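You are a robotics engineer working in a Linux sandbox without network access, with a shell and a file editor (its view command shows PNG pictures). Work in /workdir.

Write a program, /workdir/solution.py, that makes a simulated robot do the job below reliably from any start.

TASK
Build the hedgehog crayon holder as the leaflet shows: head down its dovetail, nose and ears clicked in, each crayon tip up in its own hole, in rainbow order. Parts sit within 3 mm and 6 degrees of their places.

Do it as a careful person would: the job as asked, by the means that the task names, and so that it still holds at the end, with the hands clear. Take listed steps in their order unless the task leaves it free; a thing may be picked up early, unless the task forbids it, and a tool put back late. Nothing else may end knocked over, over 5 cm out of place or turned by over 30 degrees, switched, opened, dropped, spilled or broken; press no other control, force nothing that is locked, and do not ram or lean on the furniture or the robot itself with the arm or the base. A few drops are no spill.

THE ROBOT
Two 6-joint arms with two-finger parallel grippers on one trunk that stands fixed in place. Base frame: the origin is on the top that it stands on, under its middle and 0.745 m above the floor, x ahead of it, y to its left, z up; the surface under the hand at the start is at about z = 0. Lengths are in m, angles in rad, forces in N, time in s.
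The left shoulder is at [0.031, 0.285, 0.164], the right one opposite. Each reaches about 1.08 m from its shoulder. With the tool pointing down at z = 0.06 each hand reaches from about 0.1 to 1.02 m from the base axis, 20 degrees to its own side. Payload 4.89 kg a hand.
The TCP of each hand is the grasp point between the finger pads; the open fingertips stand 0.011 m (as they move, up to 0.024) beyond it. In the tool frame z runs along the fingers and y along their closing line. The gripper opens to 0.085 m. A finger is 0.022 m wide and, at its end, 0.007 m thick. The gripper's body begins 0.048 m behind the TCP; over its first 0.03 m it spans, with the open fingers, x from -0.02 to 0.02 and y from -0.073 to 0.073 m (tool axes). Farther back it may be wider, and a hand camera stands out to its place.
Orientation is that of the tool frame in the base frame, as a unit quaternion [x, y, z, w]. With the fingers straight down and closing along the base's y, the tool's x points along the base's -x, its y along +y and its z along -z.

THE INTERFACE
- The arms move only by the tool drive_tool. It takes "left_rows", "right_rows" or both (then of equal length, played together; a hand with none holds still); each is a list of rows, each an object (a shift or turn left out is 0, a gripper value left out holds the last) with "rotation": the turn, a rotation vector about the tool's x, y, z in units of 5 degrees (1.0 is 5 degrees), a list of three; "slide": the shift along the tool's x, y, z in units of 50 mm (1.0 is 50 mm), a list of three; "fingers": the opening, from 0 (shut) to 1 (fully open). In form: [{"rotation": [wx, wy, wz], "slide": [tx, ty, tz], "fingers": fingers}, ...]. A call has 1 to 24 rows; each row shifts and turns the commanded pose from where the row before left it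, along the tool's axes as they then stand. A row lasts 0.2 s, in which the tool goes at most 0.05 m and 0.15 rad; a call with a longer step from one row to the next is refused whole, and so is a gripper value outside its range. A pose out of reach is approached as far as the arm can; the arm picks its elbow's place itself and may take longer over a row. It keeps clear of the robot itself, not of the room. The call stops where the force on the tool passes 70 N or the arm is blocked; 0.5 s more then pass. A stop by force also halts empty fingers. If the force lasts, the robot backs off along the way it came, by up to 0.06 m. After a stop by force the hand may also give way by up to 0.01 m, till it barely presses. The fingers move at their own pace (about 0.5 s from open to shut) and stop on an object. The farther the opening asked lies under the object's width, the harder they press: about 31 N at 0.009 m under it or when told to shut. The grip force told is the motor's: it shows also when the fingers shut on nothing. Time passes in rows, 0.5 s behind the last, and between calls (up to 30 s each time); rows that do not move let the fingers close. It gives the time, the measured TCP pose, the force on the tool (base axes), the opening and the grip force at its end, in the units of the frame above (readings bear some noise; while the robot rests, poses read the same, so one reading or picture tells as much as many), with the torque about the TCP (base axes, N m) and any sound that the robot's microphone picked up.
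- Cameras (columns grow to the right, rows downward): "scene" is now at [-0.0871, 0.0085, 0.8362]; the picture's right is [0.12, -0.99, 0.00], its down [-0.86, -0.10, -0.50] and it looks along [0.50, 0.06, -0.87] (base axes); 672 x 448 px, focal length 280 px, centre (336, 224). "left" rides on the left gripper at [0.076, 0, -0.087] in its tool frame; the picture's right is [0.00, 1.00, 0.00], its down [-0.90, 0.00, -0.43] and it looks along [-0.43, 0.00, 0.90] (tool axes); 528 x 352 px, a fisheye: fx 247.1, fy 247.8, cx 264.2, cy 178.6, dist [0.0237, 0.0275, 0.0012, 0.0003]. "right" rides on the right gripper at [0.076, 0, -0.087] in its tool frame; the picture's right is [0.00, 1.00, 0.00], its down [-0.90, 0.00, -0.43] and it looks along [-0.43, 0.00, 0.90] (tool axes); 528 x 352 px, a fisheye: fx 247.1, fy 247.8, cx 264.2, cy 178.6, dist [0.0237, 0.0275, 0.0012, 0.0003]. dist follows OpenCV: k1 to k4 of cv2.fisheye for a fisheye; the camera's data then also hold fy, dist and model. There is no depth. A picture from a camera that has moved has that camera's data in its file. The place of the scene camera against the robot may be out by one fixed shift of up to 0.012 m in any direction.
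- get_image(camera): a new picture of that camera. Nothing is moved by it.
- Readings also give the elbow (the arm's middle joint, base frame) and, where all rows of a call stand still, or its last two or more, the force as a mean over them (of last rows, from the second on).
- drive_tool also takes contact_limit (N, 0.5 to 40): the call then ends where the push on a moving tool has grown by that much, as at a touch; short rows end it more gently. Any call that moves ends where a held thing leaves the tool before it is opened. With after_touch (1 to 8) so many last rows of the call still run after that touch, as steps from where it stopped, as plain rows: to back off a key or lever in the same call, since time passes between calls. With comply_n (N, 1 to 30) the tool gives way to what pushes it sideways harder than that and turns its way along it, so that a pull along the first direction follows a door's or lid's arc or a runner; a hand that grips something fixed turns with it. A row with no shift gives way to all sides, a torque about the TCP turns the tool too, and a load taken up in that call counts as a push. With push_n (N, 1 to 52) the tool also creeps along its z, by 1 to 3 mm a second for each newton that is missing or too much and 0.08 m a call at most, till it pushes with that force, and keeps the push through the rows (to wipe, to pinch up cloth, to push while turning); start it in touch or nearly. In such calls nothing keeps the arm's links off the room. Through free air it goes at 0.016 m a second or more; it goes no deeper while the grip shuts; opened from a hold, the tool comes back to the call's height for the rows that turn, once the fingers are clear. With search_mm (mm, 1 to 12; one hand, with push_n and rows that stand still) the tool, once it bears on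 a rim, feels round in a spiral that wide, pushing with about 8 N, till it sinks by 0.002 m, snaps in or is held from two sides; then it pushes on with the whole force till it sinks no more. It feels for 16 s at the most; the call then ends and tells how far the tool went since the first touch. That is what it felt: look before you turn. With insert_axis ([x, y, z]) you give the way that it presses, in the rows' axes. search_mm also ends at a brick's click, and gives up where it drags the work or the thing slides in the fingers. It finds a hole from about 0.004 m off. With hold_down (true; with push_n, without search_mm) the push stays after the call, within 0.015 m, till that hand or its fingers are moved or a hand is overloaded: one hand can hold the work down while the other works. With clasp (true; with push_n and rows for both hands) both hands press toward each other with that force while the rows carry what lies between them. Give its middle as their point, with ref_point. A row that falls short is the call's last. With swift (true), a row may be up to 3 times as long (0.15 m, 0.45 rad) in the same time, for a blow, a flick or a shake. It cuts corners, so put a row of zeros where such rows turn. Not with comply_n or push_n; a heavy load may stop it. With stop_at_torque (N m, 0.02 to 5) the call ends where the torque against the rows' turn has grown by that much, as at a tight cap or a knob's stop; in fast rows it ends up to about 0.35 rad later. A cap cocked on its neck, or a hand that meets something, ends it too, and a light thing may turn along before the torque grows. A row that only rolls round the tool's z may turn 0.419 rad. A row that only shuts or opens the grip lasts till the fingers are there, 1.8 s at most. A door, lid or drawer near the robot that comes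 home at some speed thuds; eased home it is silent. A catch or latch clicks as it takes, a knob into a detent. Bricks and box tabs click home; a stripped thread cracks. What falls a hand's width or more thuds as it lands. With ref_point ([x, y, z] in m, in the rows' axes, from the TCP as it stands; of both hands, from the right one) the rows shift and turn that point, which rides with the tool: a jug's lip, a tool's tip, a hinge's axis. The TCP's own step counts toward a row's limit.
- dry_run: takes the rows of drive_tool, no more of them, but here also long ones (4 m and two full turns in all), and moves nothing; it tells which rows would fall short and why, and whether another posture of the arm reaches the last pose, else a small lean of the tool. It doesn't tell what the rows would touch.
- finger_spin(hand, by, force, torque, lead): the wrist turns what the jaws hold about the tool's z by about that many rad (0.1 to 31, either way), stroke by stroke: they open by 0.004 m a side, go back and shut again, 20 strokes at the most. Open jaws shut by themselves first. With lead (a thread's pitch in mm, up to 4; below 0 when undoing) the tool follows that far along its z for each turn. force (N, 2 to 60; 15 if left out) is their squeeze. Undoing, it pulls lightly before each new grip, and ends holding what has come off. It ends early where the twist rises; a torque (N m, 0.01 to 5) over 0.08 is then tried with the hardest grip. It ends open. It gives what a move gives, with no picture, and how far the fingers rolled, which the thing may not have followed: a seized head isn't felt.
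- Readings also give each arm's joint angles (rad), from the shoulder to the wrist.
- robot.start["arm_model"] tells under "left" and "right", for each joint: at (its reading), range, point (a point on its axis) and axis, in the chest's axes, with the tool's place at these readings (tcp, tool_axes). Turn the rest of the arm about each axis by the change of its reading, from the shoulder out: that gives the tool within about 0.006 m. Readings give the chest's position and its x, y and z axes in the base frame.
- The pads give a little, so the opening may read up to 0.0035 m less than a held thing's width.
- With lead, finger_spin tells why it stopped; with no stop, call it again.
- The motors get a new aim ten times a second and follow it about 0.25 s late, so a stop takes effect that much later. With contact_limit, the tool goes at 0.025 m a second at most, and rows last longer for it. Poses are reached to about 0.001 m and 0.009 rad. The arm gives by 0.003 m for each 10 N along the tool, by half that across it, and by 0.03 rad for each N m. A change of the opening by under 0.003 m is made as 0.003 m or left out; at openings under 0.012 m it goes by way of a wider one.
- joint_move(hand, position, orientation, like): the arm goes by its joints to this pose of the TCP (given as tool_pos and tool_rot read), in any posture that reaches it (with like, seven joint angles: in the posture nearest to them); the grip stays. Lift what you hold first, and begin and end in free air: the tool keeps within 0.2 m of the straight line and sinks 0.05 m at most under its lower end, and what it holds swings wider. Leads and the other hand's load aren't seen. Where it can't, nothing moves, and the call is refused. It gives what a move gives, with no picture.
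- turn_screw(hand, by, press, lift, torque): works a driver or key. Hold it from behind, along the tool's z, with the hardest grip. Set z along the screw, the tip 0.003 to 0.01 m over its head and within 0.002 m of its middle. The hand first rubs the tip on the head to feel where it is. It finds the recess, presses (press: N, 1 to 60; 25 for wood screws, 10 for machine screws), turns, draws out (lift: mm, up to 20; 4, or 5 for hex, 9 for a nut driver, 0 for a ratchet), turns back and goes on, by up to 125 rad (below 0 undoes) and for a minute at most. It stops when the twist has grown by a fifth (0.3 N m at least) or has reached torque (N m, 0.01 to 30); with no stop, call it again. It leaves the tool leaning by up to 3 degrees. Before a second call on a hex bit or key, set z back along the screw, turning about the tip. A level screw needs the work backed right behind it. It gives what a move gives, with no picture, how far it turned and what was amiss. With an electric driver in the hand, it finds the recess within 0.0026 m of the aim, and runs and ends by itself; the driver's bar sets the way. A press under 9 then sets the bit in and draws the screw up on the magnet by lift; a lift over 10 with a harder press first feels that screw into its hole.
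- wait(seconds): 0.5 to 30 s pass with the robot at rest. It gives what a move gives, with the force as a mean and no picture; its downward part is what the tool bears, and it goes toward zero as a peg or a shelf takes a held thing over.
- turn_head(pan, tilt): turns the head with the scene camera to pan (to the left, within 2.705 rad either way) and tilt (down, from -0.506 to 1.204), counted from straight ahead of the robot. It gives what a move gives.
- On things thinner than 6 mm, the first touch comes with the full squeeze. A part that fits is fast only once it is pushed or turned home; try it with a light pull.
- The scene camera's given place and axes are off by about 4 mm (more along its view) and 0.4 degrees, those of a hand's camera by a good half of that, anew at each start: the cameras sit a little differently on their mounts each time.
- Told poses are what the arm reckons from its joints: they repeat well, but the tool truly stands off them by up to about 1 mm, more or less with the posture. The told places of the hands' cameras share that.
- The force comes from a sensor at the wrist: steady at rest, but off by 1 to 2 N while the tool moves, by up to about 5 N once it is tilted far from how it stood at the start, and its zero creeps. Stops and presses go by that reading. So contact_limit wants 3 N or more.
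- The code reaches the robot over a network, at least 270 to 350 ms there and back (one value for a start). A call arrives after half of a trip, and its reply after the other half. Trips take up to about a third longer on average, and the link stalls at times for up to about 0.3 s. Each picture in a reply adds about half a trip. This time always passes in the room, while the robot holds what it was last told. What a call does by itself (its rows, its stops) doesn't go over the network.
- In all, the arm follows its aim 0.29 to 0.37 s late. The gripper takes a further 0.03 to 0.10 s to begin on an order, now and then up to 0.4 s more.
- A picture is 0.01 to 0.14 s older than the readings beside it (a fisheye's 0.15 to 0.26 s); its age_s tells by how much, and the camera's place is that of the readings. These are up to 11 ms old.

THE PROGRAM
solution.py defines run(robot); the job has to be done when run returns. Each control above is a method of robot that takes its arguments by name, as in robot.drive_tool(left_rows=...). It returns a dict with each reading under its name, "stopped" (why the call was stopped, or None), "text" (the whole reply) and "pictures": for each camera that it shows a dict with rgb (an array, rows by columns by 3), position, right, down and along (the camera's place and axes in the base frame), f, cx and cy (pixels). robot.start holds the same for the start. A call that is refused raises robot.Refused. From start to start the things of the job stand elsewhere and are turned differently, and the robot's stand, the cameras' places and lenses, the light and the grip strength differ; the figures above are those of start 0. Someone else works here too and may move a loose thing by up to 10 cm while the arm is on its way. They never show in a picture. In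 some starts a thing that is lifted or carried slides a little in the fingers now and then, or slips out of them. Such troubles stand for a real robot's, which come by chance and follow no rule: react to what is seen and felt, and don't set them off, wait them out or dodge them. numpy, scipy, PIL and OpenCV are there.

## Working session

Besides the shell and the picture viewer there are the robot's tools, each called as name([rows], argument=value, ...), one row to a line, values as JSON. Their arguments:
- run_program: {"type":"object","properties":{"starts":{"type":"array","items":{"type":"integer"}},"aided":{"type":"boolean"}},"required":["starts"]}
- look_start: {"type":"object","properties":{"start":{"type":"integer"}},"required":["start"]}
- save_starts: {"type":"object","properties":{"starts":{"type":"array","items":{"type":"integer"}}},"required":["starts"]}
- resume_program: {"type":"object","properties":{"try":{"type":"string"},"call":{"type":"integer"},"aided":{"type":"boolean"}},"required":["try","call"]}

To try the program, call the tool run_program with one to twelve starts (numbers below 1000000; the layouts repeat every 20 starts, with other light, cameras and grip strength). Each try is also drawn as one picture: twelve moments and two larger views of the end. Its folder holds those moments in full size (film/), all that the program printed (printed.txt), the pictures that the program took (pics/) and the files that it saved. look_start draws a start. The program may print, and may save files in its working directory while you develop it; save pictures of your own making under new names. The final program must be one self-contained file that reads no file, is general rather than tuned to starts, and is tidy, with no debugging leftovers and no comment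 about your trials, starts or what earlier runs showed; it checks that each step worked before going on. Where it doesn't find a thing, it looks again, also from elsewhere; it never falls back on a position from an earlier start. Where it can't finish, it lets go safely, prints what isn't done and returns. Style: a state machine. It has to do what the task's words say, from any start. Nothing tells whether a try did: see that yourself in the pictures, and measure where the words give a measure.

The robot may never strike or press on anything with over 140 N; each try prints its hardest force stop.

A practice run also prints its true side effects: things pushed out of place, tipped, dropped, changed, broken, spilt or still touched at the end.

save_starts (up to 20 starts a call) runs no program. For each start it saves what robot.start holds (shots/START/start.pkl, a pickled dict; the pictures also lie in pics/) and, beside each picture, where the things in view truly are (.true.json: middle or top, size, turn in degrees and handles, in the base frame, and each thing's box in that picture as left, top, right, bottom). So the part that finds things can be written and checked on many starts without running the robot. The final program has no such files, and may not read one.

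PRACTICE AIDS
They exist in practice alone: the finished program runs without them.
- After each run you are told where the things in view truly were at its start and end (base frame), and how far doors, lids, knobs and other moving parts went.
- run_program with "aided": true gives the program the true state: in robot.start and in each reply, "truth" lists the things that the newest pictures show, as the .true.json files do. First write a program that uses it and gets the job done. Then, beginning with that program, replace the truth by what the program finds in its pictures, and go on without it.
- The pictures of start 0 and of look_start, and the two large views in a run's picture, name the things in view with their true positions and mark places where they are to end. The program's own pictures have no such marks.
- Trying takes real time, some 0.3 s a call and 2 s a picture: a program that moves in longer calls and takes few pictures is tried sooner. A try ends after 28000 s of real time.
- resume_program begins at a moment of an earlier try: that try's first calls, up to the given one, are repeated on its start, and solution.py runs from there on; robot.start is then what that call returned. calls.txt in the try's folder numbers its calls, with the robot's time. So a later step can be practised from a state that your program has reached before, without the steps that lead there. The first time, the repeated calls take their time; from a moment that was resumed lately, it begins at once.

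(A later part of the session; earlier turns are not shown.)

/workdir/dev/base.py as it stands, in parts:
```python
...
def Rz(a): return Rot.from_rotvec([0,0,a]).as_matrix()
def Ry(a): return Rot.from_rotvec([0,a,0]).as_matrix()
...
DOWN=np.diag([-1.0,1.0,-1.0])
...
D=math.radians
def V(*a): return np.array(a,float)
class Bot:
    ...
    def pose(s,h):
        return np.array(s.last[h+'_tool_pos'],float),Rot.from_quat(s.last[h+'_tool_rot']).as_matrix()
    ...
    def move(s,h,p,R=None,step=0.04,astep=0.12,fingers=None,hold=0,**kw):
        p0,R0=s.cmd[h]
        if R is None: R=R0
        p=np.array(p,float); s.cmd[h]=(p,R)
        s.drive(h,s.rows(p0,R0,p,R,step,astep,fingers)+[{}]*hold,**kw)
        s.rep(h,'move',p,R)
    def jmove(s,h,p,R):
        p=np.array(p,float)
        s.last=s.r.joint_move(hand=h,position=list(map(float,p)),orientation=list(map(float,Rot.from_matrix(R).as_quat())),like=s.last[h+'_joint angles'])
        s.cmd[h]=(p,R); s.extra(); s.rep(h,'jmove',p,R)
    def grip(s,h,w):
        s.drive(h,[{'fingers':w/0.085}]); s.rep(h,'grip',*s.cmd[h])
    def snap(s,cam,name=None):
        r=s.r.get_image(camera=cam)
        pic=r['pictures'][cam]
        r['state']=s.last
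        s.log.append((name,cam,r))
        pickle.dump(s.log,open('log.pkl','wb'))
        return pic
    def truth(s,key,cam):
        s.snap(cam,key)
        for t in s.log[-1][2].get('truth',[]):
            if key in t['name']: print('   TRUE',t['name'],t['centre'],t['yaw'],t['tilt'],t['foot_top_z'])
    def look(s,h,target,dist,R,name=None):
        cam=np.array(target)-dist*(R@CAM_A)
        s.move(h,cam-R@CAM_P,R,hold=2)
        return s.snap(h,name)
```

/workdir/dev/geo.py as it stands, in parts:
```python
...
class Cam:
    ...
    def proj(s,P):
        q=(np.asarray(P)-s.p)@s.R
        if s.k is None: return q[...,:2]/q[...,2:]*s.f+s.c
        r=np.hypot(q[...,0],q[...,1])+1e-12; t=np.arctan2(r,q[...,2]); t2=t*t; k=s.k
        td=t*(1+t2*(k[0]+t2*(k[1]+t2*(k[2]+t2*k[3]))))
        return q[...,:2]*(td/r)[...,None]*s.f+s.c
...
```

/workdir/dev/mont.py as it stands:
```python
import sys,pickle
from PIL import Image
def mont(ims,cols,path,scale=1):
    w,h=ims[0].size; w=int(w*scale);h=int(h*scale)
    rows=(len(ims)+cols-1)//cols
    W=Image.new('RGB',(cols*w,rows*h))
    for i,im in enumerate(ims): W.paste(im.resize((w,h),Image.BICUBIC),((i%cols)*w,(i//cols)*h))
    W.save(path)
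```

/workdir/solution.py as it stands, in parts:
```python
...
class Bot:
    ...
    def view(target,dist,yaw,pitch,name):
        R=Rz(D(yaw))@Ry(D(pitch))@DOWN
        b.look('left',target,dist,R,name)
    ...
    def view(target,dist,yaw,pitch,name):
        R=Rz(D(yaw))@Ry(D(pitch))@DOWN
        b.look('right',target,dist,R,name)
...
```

```bash
cd /workdir && head -12 runs/005_start0/printed.txt | cut -c1-250; python3 -c "
import sys;sys.path.insert(0,'dev')
from mont import *
L=pickle.load(open('runs/005_start0/log.pkl','rb'))
ims=[Image.fromarray(r['pictures'][c]['rgb']).rotate(180) for n,c,r in L]
mont([i.crop((144,70,384,290)) for i in ims[:12]],4,'v/a.png',2)
mont([i.crop((144,70,384,290)) for i in ims[12:]],4,'v/b.png',2)
for n,c,r in L[1:3]: print(r['state']['left_joint angles'])
"
```

```text
jmove r [ 350. -450.  350.] err [-0.1  0.2  0.4] [ 0.1 -0.1 -0.1] t 1.7 F [0.5, -0.3, 0.0] w 0.0853 0.0
jmove l [360. 100. 200.] err [-0.4  0.2  0.2] [ 0.  -0.1  0. ] t 3.6 F [-0.1, -0.1, -0.1] w 0.0853 0.1
jmove l [360. 100. 190.] err [0.3 0.  0.2] [ 0.   0.  -0.1] t 4.8 F [-0.4, -0.2, 0.8] w 0.0853 0.0
jmove l [360. 100. 189.] err [0.  0.2 0.2] [ 0.   0.  -0.1] t 6.0 F [-0.5, -0.4, 1.0] w 0.0853 0.0
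move l [354.2 144.6 114.4] err [-0.3  0.   0.7] [0.2 0.1 0.2] t 8.5 F [-0.8, -2.0, 2.9] w 0.0853 0.1
   >> left hand out of reach, approached as far as the arm can: row 4 (row 4: the arm would meet the robot's body; short by 0.008 m and 0.105 rad)
move l [338.  155.1  88.9] err [ 4.5 -2.9  8.2] [3.7 6.  0.2] t 10.8 F [-2.0, -2.6, 3.9] w 0.0853 0.1
move l [376.1 182.6 100.8] err [ 5.4 -4.2  6. ] [3.6 5.9 0.3] t 14.1 F [-2.1, -1.9, 1.0] w 0.0853 0.1
move l [422.7 173.9 100.8] err [ 5.5 -3.8  0.8] [3.8 5.7 0.1] t 17.4 F [-1.6, 0.9, -0.7] w 0.0853 0.0
move l [372.5  96.5 119. ] err [ 8.  -5.5  1.2] [ 3.6  5.7 -0. ] t 21.1 F [-0.9, 1.4, 0.2] w 0.0853 0.1
move l [378.2 109.1  78. ] err [ 4.  -2.4  1.4] [ 3.6  5.7 -0. ] t 23.5 F [-0.7, -0.3, 1.1] w 0.0853 0.1
move l [365.    4.6 144. ] err [ 9.7 -6.4 -4.4] [ 3.9  5.9 -0. ] t 26.4 F [-0.7, 1.4, -1.2] w 0.0853 0.0
[0.304, -0.119, 0.0, 2.773, 3.246, 1.417, -0.22]
[-0.049, -0.188, 0.0, 2.512, 2.335, 1.037, -1.375]
```

View /workdir/v/a.png

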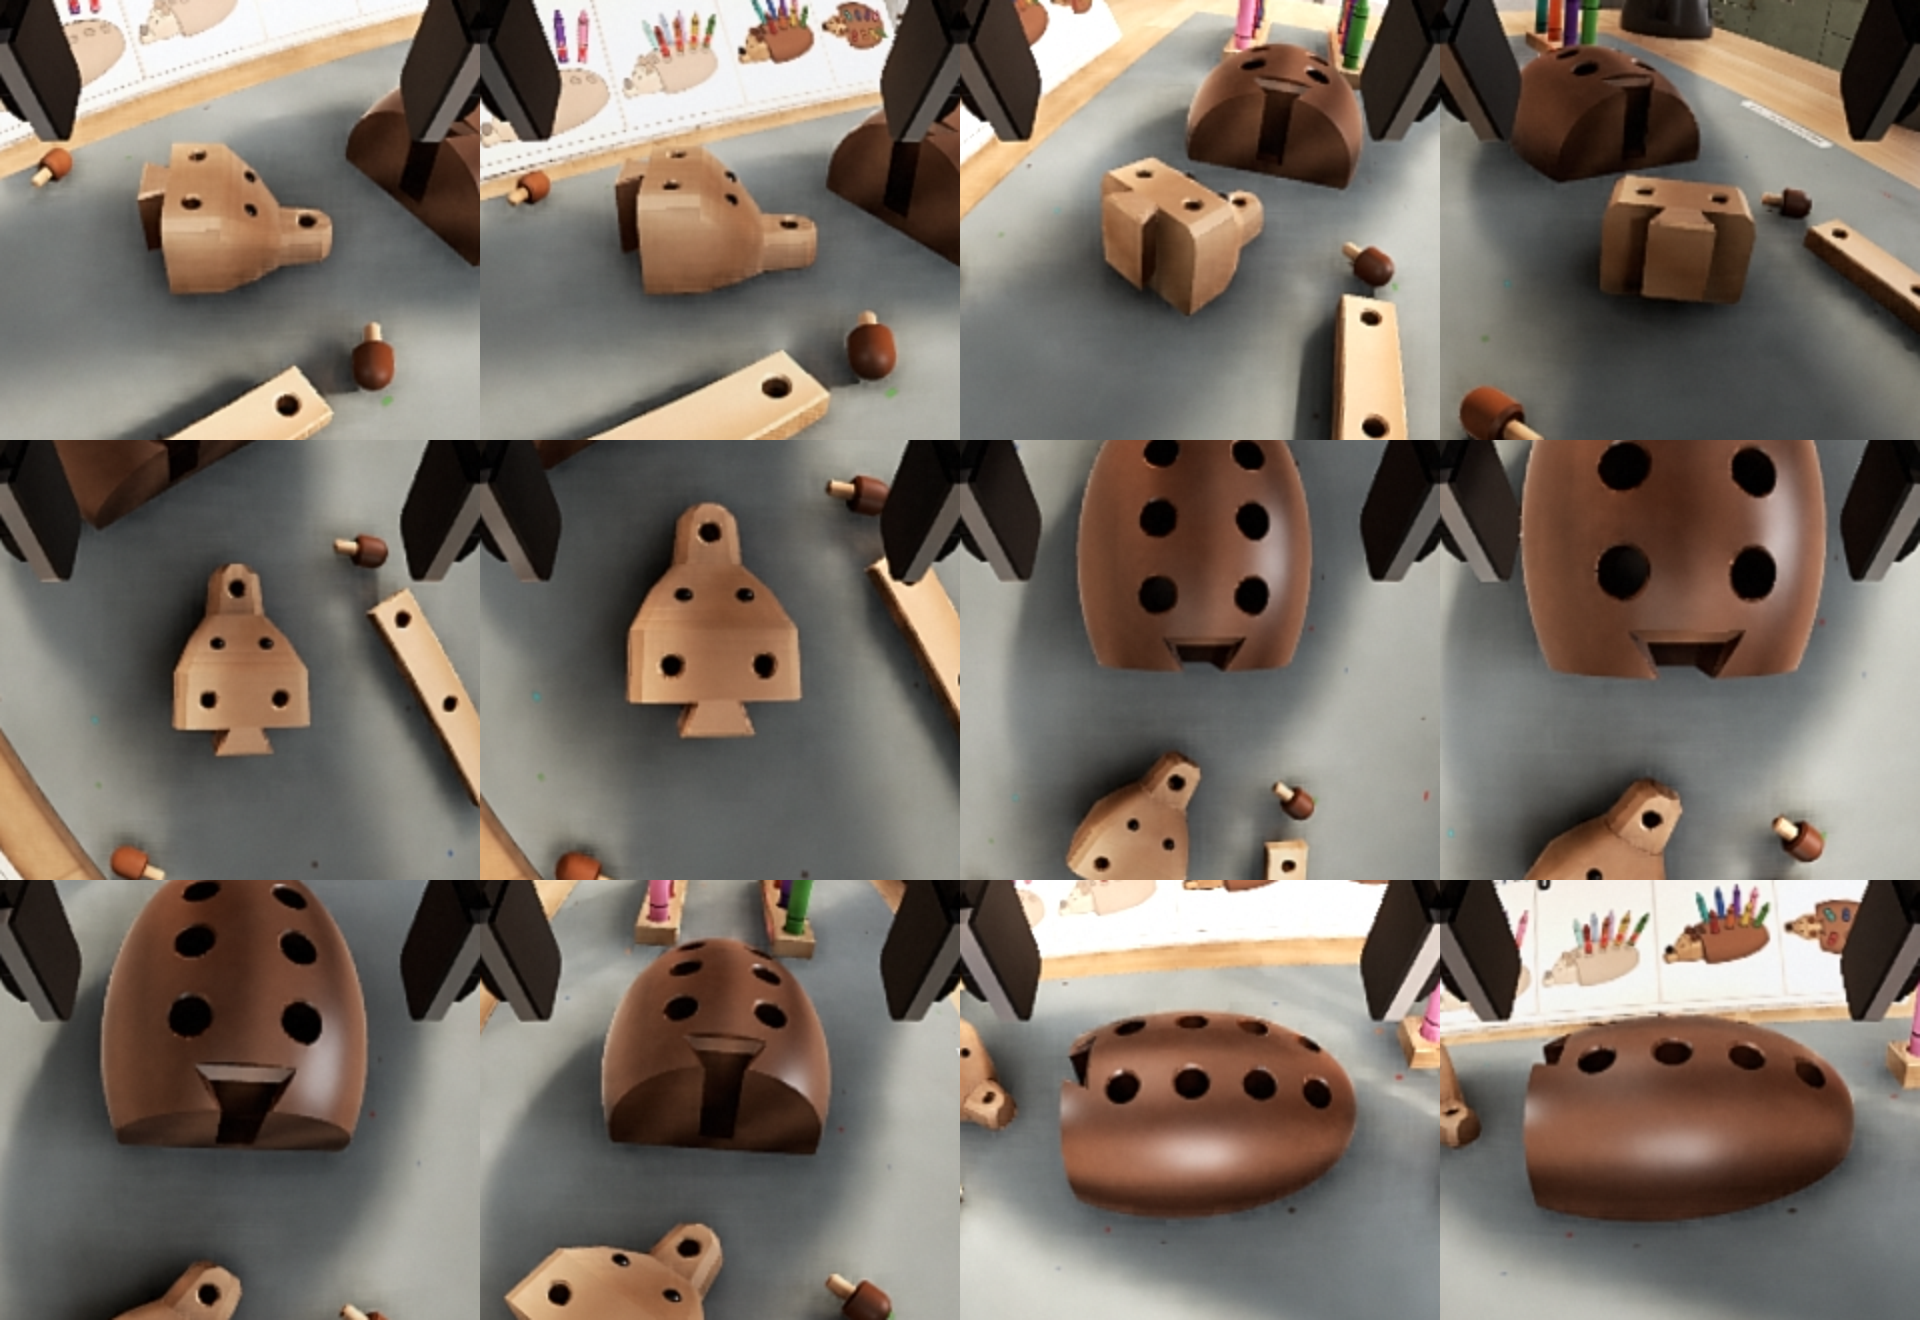

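View /workdir/v/b.png

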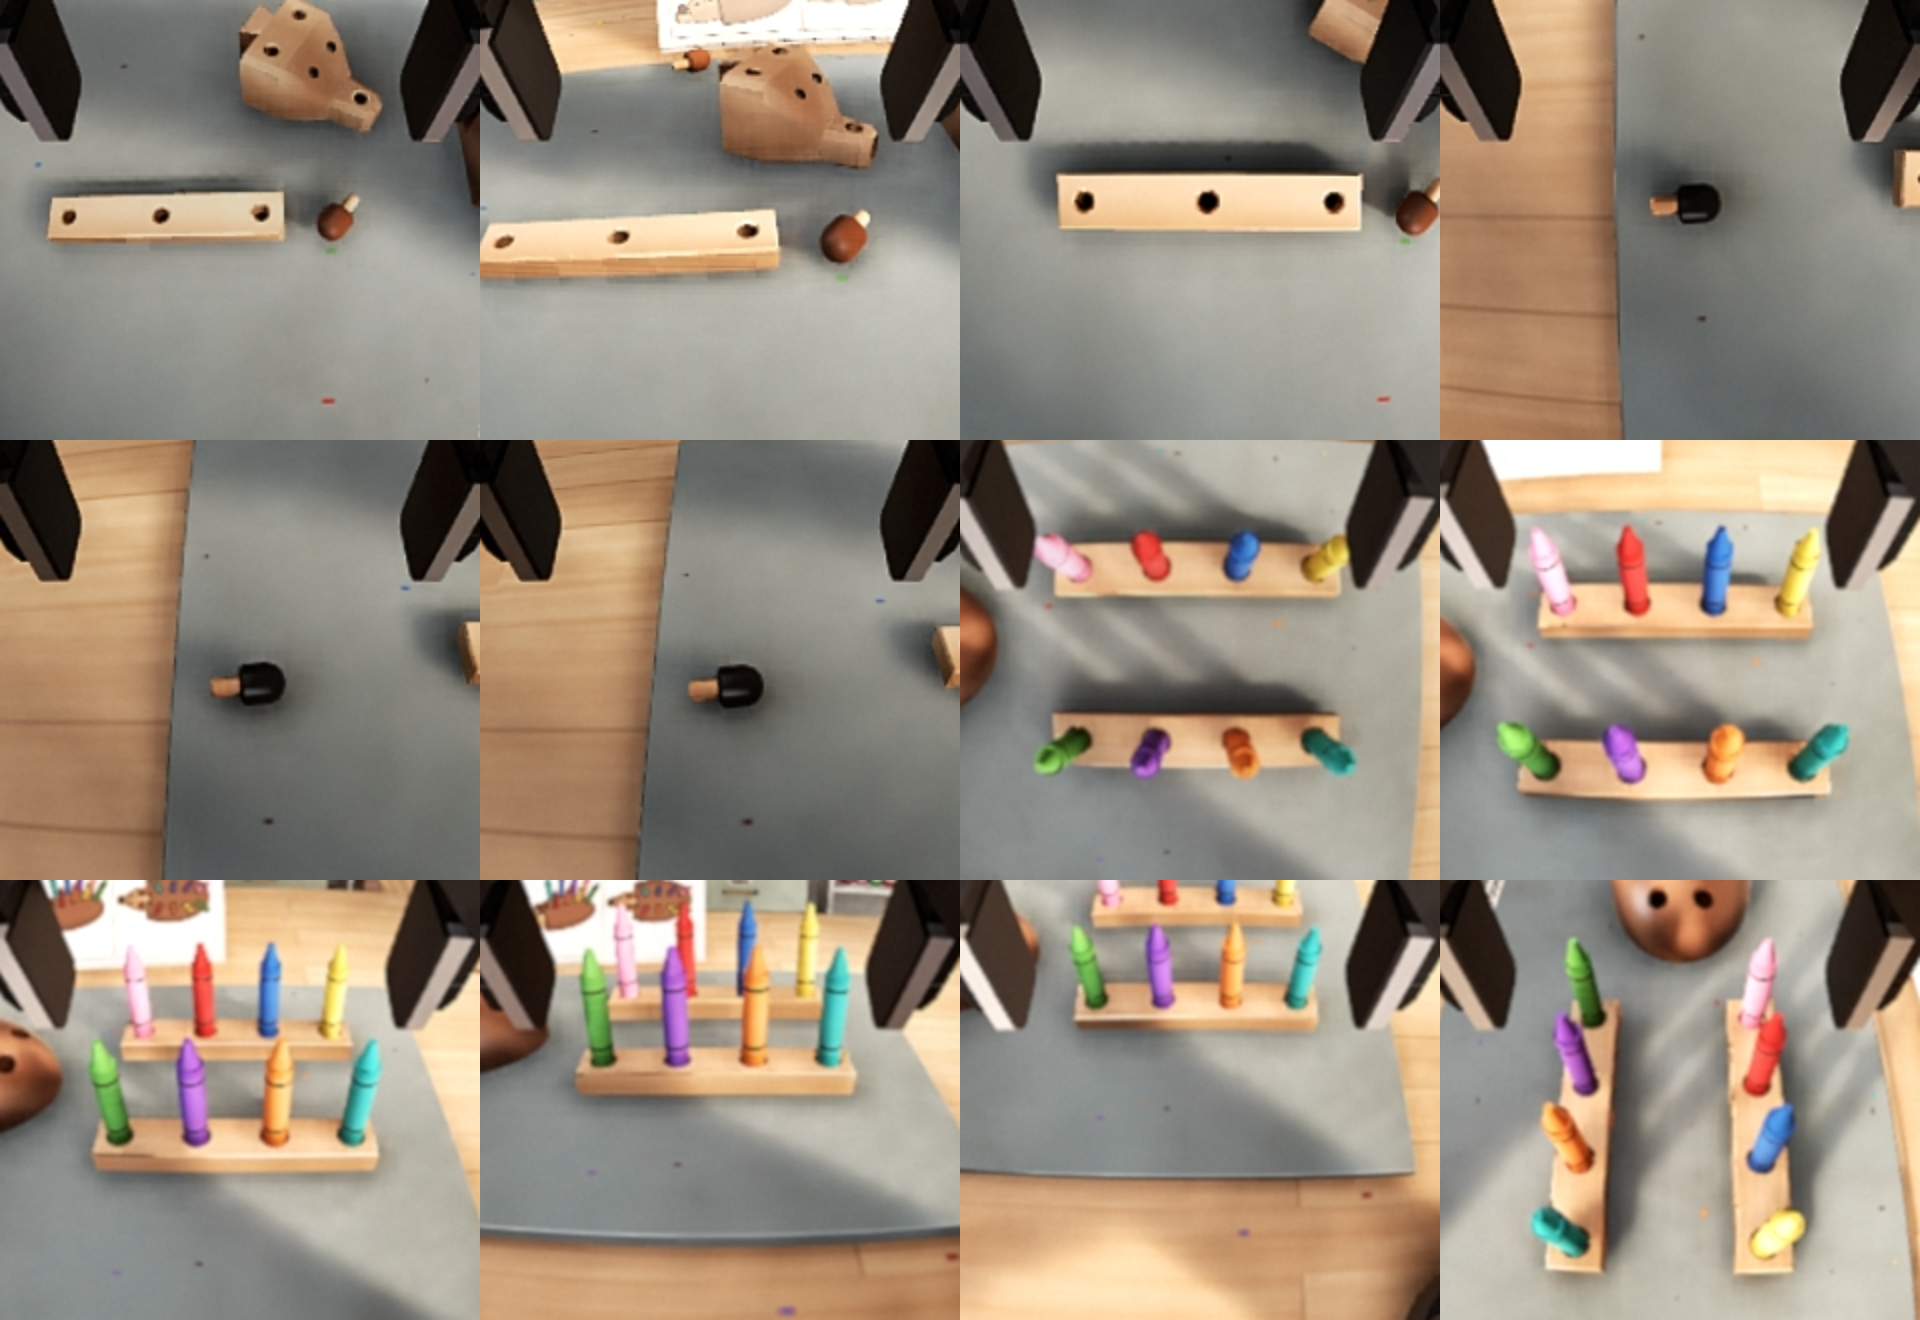

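```bash
cd /workdir/dev && cat >> geo.py <<'E'
def rect(c,o,ex,ey,W,H,s,grid=0.01,gamma=0.7):
    o,ex,ey=map(np.array,(o,ex,ey))
    u,v=np.meshgrid((np.arange(W)-W/2)*s,(np.arange(H)-H/2)*s)
    uv=c.proj(o+u[...,None]*ex+v[...,None]*ey).astype(np.float32)
    im=cv2.remap(c.rgb,uv[...,0],uv[...,1],cv2.INTER_CUBIC)
    im=(255*(im/255.)**gamma).astype(np.uint8)
    if grid:
        g=grid/s
        for i in range(-int(W/2/g),int(W/2/g)+1):
            for j in range(-int(H/2/g),int(H/2/g)+1):
                cv2.drawMarker(im,(int(round(W/2+i*g)),int(round(H/2+j*g))),(255,0,0) if i==0 and j==0 else (0,255,255),cv2.MARKER_CROSS,7,1)
    return im
E
cat > m2.py <<'E'
from geo import *
from mont import *
L=pickle.load(open('../runs/005_start0/log.pkl','rb'))
L4=pickle.load(open('../runs/004_start0/log.pkl','rb'))
d,_,_=pickle.load(open('ba1.pkl','rb'))
cams=[Cam(r['pictures'][c],d) for n,c,r in L]
c4=[Cam(r['pictures'][c],d) for n,c,r in L4]
a=np.radians(57.4); ex=np.array([np.cos(a),np.sin(a),0]); ey=np.array([np.sin(a),-np.cos(a),0]); dn=np.array([0,0,-1.])
o=np.array([.39853,.13678,.049]); s=0.000125
ims=[rect(cams[5],o,ex,ey,480,480,s),rect(cams[5],o-[0,0,.005],ex,ey,480,480,s),
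 rect(cams[3],o+ex*0.0105-[0,0,.02],-ey,dn,480,480,s),rect(cams[3],o+ex*0.0205-[0,0,.02],-ey,dn,480,480,s),
 rect(c4[6],[.3651,.0415,.055],[0,-1,0],[-1,0,0],480,480,s),rect(c4[2],[.3651,.0415,.048],[0,-1,0],[-1,0,0],480,480,s),
 rect(cams[9],[.3651,.0415,.039],[-1,0,0],dn,480,480,s,gamma=.5),rect(cams[7],[.3651,.0415,.058],[0,-1,0],[-1,0,0],480,480,s),
 rect(cams[1],o-ex*.03-[0,0,.02],-ex,dn,480,480,s),
 rect(cams[15],[.305,.341,.016],[0,-1,0],[-1,0,0],480,480,s/2,grid=.005),
 rect(cams[14],[.31,.16,.025],[0,-1,0],[-1,0,0],480,480,s*2),
 rect(Cam(L[21][2]['pictures']['right']),[.31,-.202,.059],[0,-1,0],dn,480,480,s*2)]
mont([Image.fromarray(i) for i in ims],4,'../v/a.png')
E
python3 m2.py
```

```text
(no output)
```

View /workdir/v/a.png

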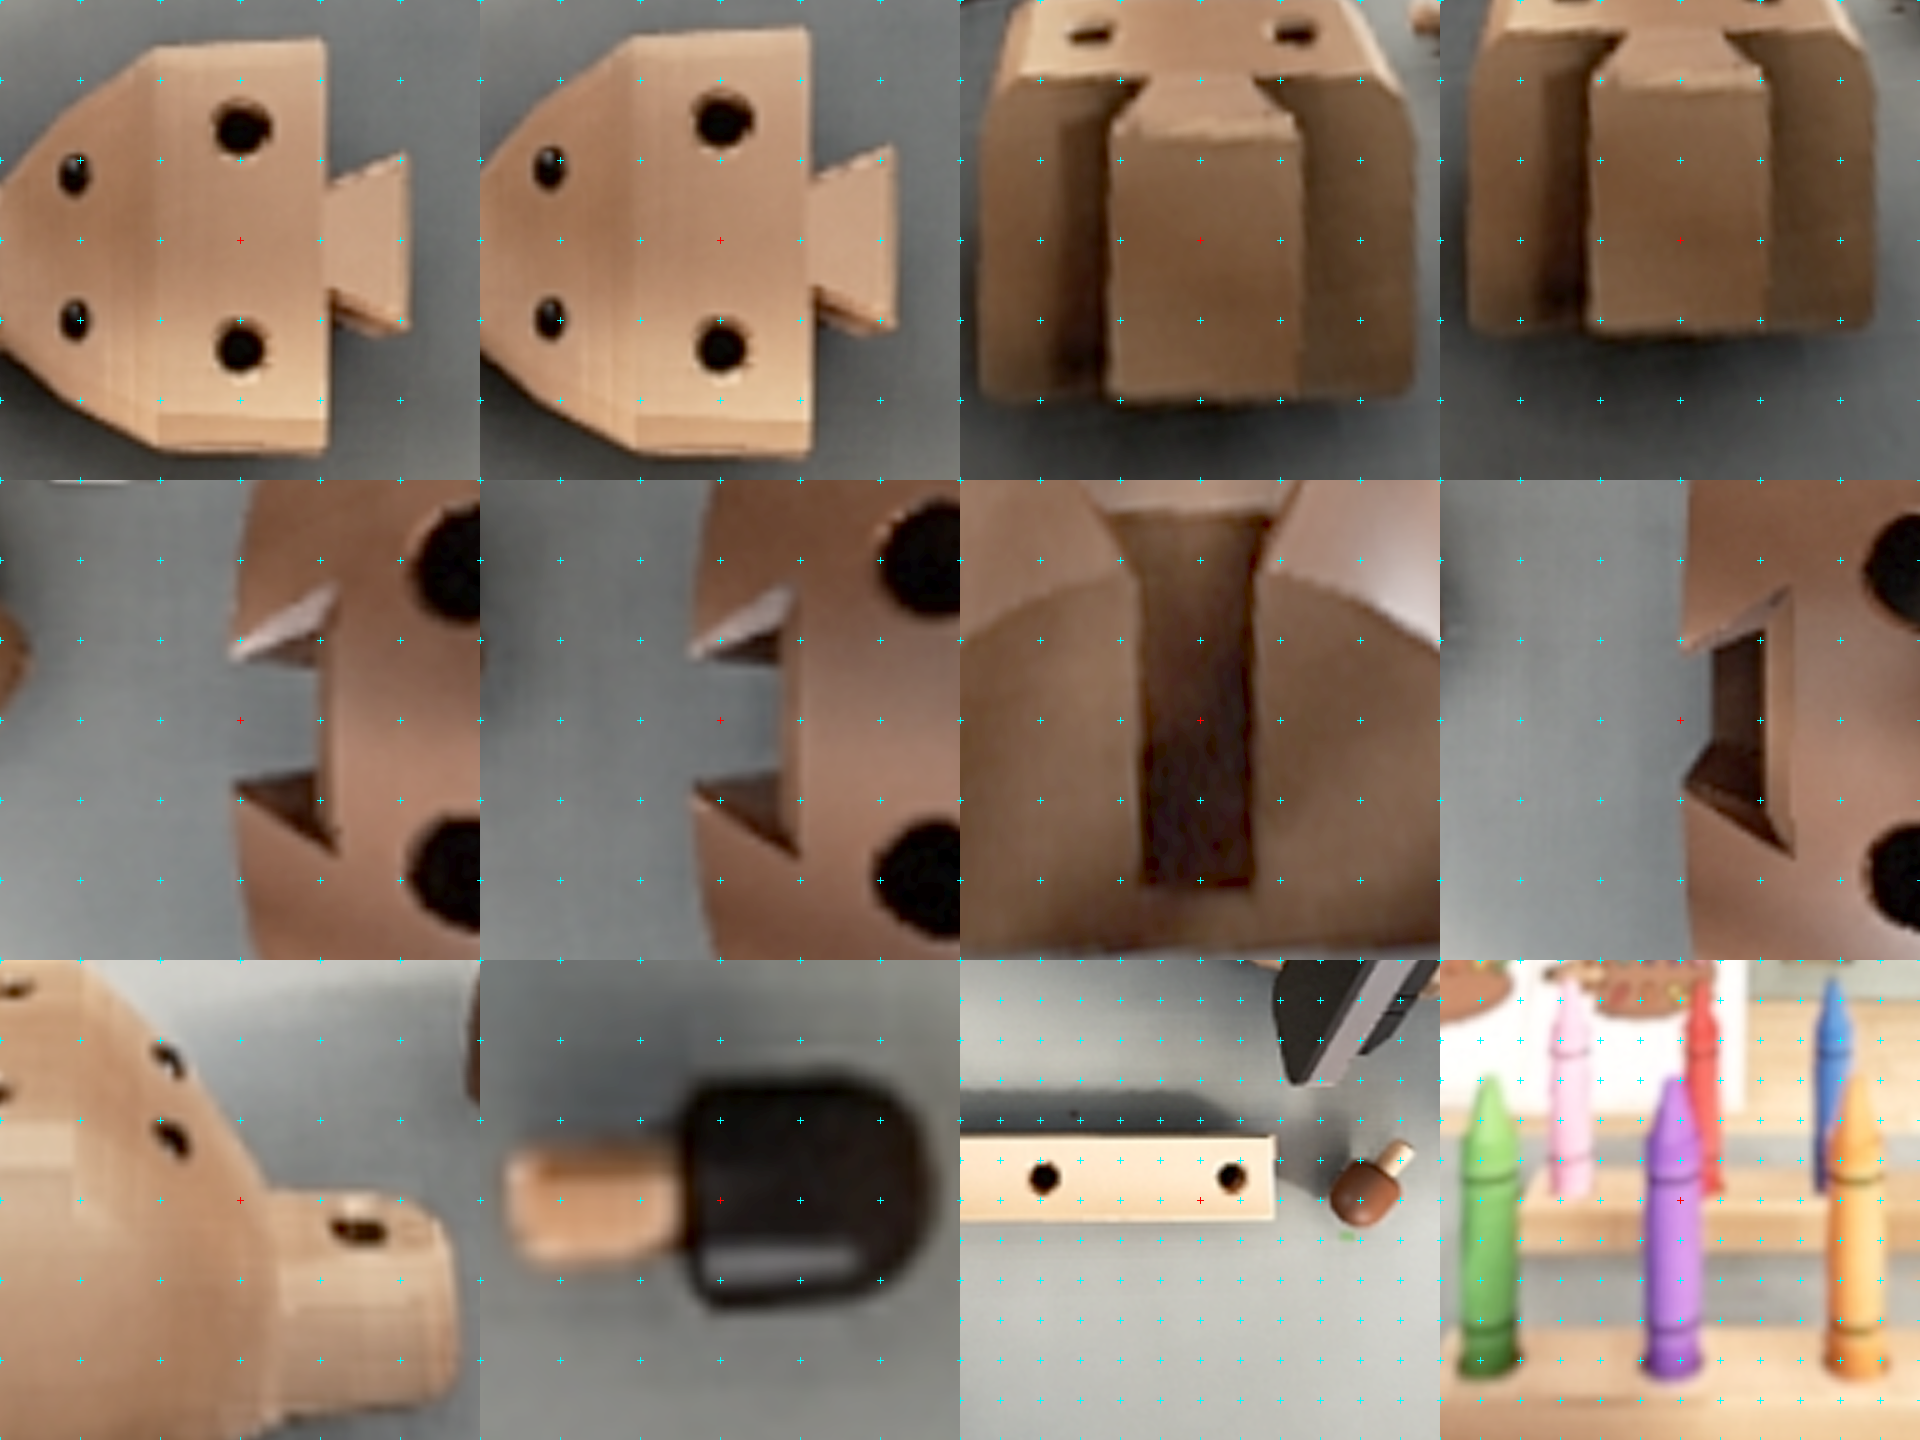

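```bash
cd /workdir && cat > dev/vis0.py <<'E'
import cv2
from scipy.optimize import least_squares
def unit(v):
    v=np.asarray(v,float); return v/np.linalg.norm(v,axis=-1,keepdims=True)
class View:
    def __init__(s,pic,d=np.zeros(6)):
        s.rgb=pic['rgb']; s.img=s.rgb.astype(np.float32)
        u,_,vt=np.linalg.svd(np.array([pic['right'],pic['down'],pic['along']]).T)
        s.R0=u@vt; s.p0=np.array(pic['position'])
        s.f=np.array([pic['f'],pic.get('fy',pic['f'])]); s.c=np.array([pic['cx'],pic['cy']]); s.k=pic.get('dist')
        s.set(d)
    def set(s,d):
        s.p=s.p0+s.R0@d[:3]; s.R=s.R0@Rot.from_rotvec(d[3:6]).as_matrix(); return s
    def proj(s,P):
        q=(np.asarray(P)-s.p)@s.R
        if s.k is None: return q[...,:2]/q[...,2:]*s.f+s.c
        r=np.hypot(q[...,0],q[...,1])+1e-12; t=np.arctan2(r,q[...,2]); t2=t*t; k=s.k
        td=t*(1+t2*(k[0]+t2*(k[1]+t2*(k[2]+t2*k[3]))))
        return q[...,:2]*(td/r)[...,None]*s.f+s.c
    def sample(s,uv):
        uv=uv.astype(np.float32)
        return cv2.remap(s.img,uv[...,0],uv[...,1],cv2.INTER_CUBIC,borderMode=cv2.BORDER_REPLICATE)
def lathe(profile,n=32):
    a=np.arange(n)*2*np.pi/n
    return np.concatenate([np.c_[r*np.cos(a),r*np.sin(a),np.full(n,z)] for z,r in profile])*1e-3
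KNOB=lathe([(0,6.7),(0.6,7.2),(5,7.2),(9.5,7.2),(12,6.5),(14,4.8),(15.2,2.6),(15.5,0.5)])
STEM=lathe([(-10.5,2.6),(-9.8,3.3),(0,3.3)])
def outline(view,pieces,R,p,gap=1.5):
    hulls=[];out=[]
    for P in pieces:
        uv=view.proj(P@R.T+p).astype(np.float32)
        i=cv2.convexHull(uv,returnPoints=False).ravel(); hulls.append((P[i],uv[i]))
    for k,(P,uv) in enumerate(hulls):
        P=np.r_[P,P[:1]];uv=np.r_[uv,uv[:1]]
        e=np.diff(uv,axis=0); l=np.r_[0,np.cumsum(np.linalg.norm(e,axis=1))]
        t=np.arange(gap/2,l[-1],gap); j=np.searchsorted(l,t)-1; f=((t-l[j])/(l[j+1]-l[j]))[:,None]
        X=P[j]*(1-f)+P[j+1]*f; q=uv[j]*(1-f)+uv[j+1]*f; n=unit(np.c_[e[j,1],-e[j,0]])
        ok=np.ones(len(t),bool)
        for m,(_,o) in enumerate(hulls):
            if m!=k: ok&=np.array([cv2.pointPolygonTest(o,(float(a),float(b)),True)<-1.5 for a,b in q])
        out.append((X[ok],n[ok]))
    return np.concatenate([o[0] for o in out]),np.concatenate([o[1] for o in out])
def edges(view,uv,n,span):
    t=np.arange(-span-1,span+1.01,0.25)
    tang=np.c_[-n[:,1],n[:,0]]
    prof=sum(view.sample(uv[:,None]+n[:,None]*t[:,None]+tang[:,None]*o) for o in (-.7,0,.7))/3
    g=np.linalg.norm(prof[:,6:]-prof[:,:-6],axis=-1); t=t[3:-3]
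    i=np.clip(np.argmax(g*np.exp(-0.5*(t/span)**2),axis=1),1,len(t)-2); r=np.arange(len(i))
    for _ in range(3): i=np.clip(i+(g[r,i+1]>g[r,i])-1*(g[r,i-1]>g[r,i]),1,len(t)-2)
    a,b,c=g[r,i-1],g[r,i],g[r,i+1]
    off=t[i]+0.25*np.clip(0.5*(a-c)/np.minimum(a-2*b+c,-1e-6),-1,1)
    return off,b
def fit(views,pieces,pose,x0,sigma,spans=(6,4,2.5,2)):
    x=np.array(x0,float)
    for span in spans:
        R,p=pose(x); data=[]
        for v in views:
            X,n=outline(v,pieces,R,p); uv=v.proj(X@R.T+p); off,g=edges(v,uv,n,span)
            data.append((v,X,n,uv+n*off[:,None],np.minimum(g/30,1)))
        def res(y):
            R,p=pose(y)
            return np.concatenate([w*np.sum((v.proj(X@R.T+p)-q)*n,1) for v,X,n,q,w in data]+[(y-x0)/sigma*0.5])
        s=least_squares(res,x,loss='soft_l1',f_scale=span/6,x_scale=sigma); x=s.x
    return x,np.median(np.abs(s.fun))
def axis_frame(yaw,elev):
    return Rz(yaw)@Ry(np.pi/2-elev)
def peg_pose(x):
    R=axis_frame(x[3],x[4]); return R,x[:3]-R[:,2]*0.007
CAL=np.r_[-0.66e-3,1.49e-3,-3.17e-3,np.radians([-0.3,0.45,-0.12])]
E
cat > dev/e4.py <<'E'
def run(robot):
    b=Bot(robot); h='left'
    b.jmove('right',[0.36,-0.25,0.22],Rz(D(90))@DOWN)
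    a=D(57.4); ex=V(np.cos(a),np.sin(a),0); R=Rz(a)@DOWN
    g=V(.39853,.13678,.038)-0.002*ex
    b.jmove(h,g+[0,0,.1],R)
    b.move(h,g+[0,0,.05],fingers=0.85,hold=2); b.snap(h,'hover')
    b.move(h,g,step=0.02,contact_limit=6)
    b.grip(h,0); b.snap(h,'grasp')
    b.move(h,g+[0,0,.08],step=0.02,hold=2); b.snap(h,'lift')
    R=Rz(D(-90))@DOWN; t=V(.3651,.0533+.002,.038)
    b.jmove(h,t+[0,0,.08],R); b.snap(h,'over')
    b.move(h,t+[0,0,.055],hold=2); b.snap(h,'over')
    for z in (.045,.04,.03,.02,.01,0.002,-0.003):
        b.move(h,t+[0,0,z],contact_limit=6)
        if b.last['stopped']: break
    b.snap(h,'in'); b.truth('hedgehog','right')
    b.grip(h,0.066)
    b.move(h,t+[0,0,.06],hold=2); b.truth('hedgehog',h)
    b.look(h,[0.365,0.04,0.05],0.19,Rz(D(-90))@Ry(D(25))@DOWN,'done')
    b.look(h,[0.365,0.04,0.05],0.19,Rz(D(0))@Ry(D(25))@DOWN,'done')
E
cat dev/base.py dev/vis0.py dev/e4.py > solution.py
```

```text
(no output)
```

run_program(starts=[0], aided=true)

```text
start 0: the program ran to its end; ended at 44 s after 29 calls; force stops 0; side effects: none; picture: runs/006_start0/film.png
truly, at the start (base frame, m): hedgehog head middle [0.389, 0.122, 0.029], turned 57.0 degrees; red jumbo crayon middle [0.41, -0.202, 0.053], turned -90.0 degrees; orange jumbo crayon middle [0.31, -0.248, 0.053], turned -90.0 degrees; yellow jumbo crayon middle [0.41, -0.294, 0.053], turned -90.0 degrees; green jumbo crayon middle [0.31, -0.156, 0.053], turned -90.0 degrees; teal jumbo crayon middle [0.31, -0.294, 0.053], turned -90.0 degrees; blue jumbo crayon middle [0.41, -0.248, 0.053], turned -90.0 degrees; purple jumbo crayon middle [0.31, -0.202, 0.053], turned -90.0 degrees; pink jumbo crayon middle [0.41, -0.156, 0.053], turned -90.0 degrees; hedgehog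 nose middle [0.305, 0.341, 0.016], turned 93.0 degrees; hedgehog ear middle [0.313, 0.114, 0.016], turned 139.0 degrees; hedgehog ear middle [0.48, 0.18, 0.016], turned -58.0 degrees; hedgehog leaflet middle [0.638, 0.0, 0.133], turned -89.0 degrees; hedgehog body middle [0.365, -0.029, 0.038], turned -90.0 degrees
truly, at the end (base frame, m): hedgehog head middle [0.365, 0.071, 0.029], turned -90.0 degrees; red jumbo crayon middle [0.41, -0.202, 0.053], turned -90.0 degrees; orange jumbo crayon middle [0.31, -0.248, 0.053], turned -90.0 degrees; yellow jumbo crayon middle [0.41, -0.294, 0.053], turned -90.0 degrees; green jumbo crayon middle [0.31, -0.156, 0.053], turned -90.0 degrees; teal jumbo crayon middle [0.31, -0.294, 0.053], turned -90.0 degrees; blue jumbo crayon middle [0.41, -0.248, 0.053], turned -90.0 degrees; purple jumbo crayon middle [0.31, -0.202, 0.053], turned -90.0 degrees; pink jumbo crayon middle [0.41, -0.156, 0.053], turned -90.0 degrees; hedgehog nose middle [0.305, 0.341, 0.016], turned 93.0 degrees; hedgehog ear middle [0.313, 0.114, 0.016], turned 139.0 degrees; hedgehog body middle [0.365, -0.029, 0.038], turned -90.0 degrees; hedgehog kit board middle [0.345, 0.0, 0.013], turned -90.0 degrees; hedgehog leaflet middle [0.638, 0.0, 0.133], turned -89.0 degrees
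0.054 30.4
jmove l [365.1  55.3 118. ] err [-0.3  0.1 -0.1] [-0.1 -0.1  0.1] t 19.6 F [-0.4, 0.1, -0.3] w 0.054 31.0
move l [365.1  55.3  93. ] err [ 0.   0.2 -0.1] [-0.1 -0.1  0.1] t 21.7 F [-1.1, -0.1, 0.3] w 0.054 30.6
move l [365.1  55.3  83. ] err [ 0.2 -0.1  0.3] [-0.1 -0.1  0.1] t 23.6 F [-0.3, 0.0, -0.1] w 0.054 30.8
move l [365.1  55.3  78. ] err [-0.2  0.   0.2] [-0.1 -0.1  0.1] t 24.8 F [-0.9, -0.1, -0.2] w 0.054 31.0
move l [365.1  55.3  68. ] err [-0.1  0.1  0.1] [-0.1 -0.1  0.1] t 26.1 F [-0.7, -0.6, 0.3] w 0.054 30.7
move l [365.1  55.3  58. ] err [ 0.1 -0.1  0.1] [-0.1 -0.1  0.1] t 27.5 F [-0.7, -0.4, 0.4] w 0.054 30.5
move l [365.1  55.3  48. ] err [ 0.  -0.1  0. ] [-0.1 -0.1  0.1] t 28.8 F [-0.9, -0.2, 1.1] w 0.054 30.3
move l [365.1  55.3  40. ] err [-0.2  0.2 -0.2] [-0.1 -0.1  0.1] t 30.1 F [-0.1, -0.3, -0.1] w 0.054 31.0
STOP stopped in row 1 (left hand): the force on the tool changed by as much as was asked; the commanded pose now lies on the row's line, as far along as the tool got
   >> stopped in row 1 (left hand): the force on the tool changed by as much as was asked; the commanded pose now lies on the row's line, as far along as the tool got
move l [365.1  55.3  35. ] err [ 0.1 -0.2  3. ] [-0.1 -0.1  0.1] t 31.5 F [-0.7, 0.3, 1.5] w 0.054 30.2
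   TRUE hedgehog head [0.365, 0.071, 0.029] -90.0 0 [0.009, 0.049]
   TRUE hedgehog ear [0.313, 0.114, 0.016] 139.0 90 [0.009, 0.024]
   TRUE hedgehog ear [0.48, 0.18, 0.016] -58.0 90 [0.009, 0.024]
   TRUE hedgehog body [0.365, -0.029, 0.038] -90.0 0 [0.009, 0.067]
   TRUE hedgehog kit board [0.345, 0.0, 0.013] -90.0 0 [0.0, 0.025]
   TRUE hedgehog leaflet [0.638, 0.0, 0.133] -89.0 0 [0.0, 0.265]
grip l [365.2  55.1  38. ] err [-0.1  0.   0. ] [0. 0. 0.] t 34.0 F [-1.0, 0.0, 0.9] w 0.0657 0.1
move l [365.1  55.3  98. ] err [-0.4  0.   0.1] [0. 0. 0.] t 35.8 F [-0.8, -0.4, 0.3] w 0.0657 0.0
   TRUE hedgehog head [0.365, 0.071, 0.029] -90.0 0 [0.009, 0.049]
   TRUE hedgehog ear [0.313, 0.114, 0.016] 139.0 90 [0.009, 0.024]
   TRUE hedgehog ear [0.48, 0.18, 0.016] -59.0 90 [0.009, 0.024]
   TRUE hedgehog body [0.365, -0.029, 0.038] -90.0 0 [0.009, 0.067]
   TRUE hedgehog kit board [0.345, 0.0, 0.013] -90.0 0 [0.0, 0.025]
   TRUE hedgehog leaflet [0.638, 0.0, 0.133] -89.0 0 [0.0, 0.265]
move l [365.    9.5 129. ] err [-0.1  0.1 -0. ] [-0.   0.2 -0. ] t 38.5 F [-0.6, 1.0, -0.1] w 0.0657 0.2
move l [395.5  40.  129. ] err [ 0.5  0.2 -0.2] [ 0.3  0.2 -0.2] t 43.2 F [-1.3, 0.7, -2.0] w 0.0657 0.1
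```

```bash
cd /workdir && cat > dev/show.py <<'E'
import sys;sys.path.insert(0,'/workdir/dev')
from mont import *
import numpy as np
run=sys.argv[1]; idx=eval(sys.argv[2]); cols=int(sys.argv[3]); crop=eval(sys.argv[4]); sc=float(sys.argv[5])
L=pickle.load(open(f'/workdir/runs/{run}/log.pkl','rb'))
if idx is None: idx=range(len(L))
ims=[Image.fromarray(L[i][2]['pictures'][L[i][1]]['rgb']).crop(crop) for i in idx]
mont(ims,cols,'/workdir/v/a.png',sc)
print([(i,L[i][0],L[i][1][0]) for i in idx])
E
head -8 runs/006_start0/printed.txt | cut -c1-150; python3 dev/show.py 006_start0 "[0,1,2,4,5,6,7,8,9]" 3 "(114,90,414,352)" 1.7
```

```text
jmove r [ 360. -250.  220.] err [-0.3  0.1  0.5] [0.  0.2 0.2] t 2.7 F [0.5, -0.3, 0.0] w 0.0853 0.1
jmove l [397.5 135.1 138. ] err [-0.2 -0.1  0.2] [0.  0.2 0.2] t 5.2 F [-0.7, -0.7, 0.3] w 0.0853 0.1
move l [397.5 135.1  88. ] err [ 0.  -0.4  0.2] [0.1 0.2 0.1] t 7.0 F [-0.7, 0.2, 1.2] w 0.0724 0.0
move l [397.5 135.1  38. ] err [ 0.2 -0.1 -0.1] [0.1 0.2 0.1] t 10.5 F [-0.5, -0.1, 1.2] w 0.0724 0.1
grip l [397.5 135.1  38. ] err [ 0.2 -0.1  0. ] [0.1 0.2 0.1] t 12.5 F [0.0, 0.1, 0.9] w 0.054 30.7
move l [397.5 135.1 118. ] err [-0.5  0.  -0.2] [0.1 0.1 0.1] t 15.2 F [-1.2, 0.3, -0.9] w 0.054 30.4
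jmove l [365.1  55.3 118. ] err [-0.3  0.1 -0.1] [-0.1 -0.1  0.1] t 19.6 F [-0.4, 0.1, -0.3] w 0.054 31.0
move l [365.1  55.3  93. ] err [ 0.   0.2 -0.1] [-0.1 -0.1  0.1] t 21.7 F [-1.1, -0.1, 0.3] w 0.054 30.6
[(0, 'hover', 'l'), (1, 'grasp', 'l'), (2, 'lift', 'l'), (4, 'over', 'l'), (5, 'in', 'l'), (6, 'hedgehog', 'r'), (7, 'hedgehog', 'l'), (8, 'done', 'l'), (9, 'done', 'l')]
```

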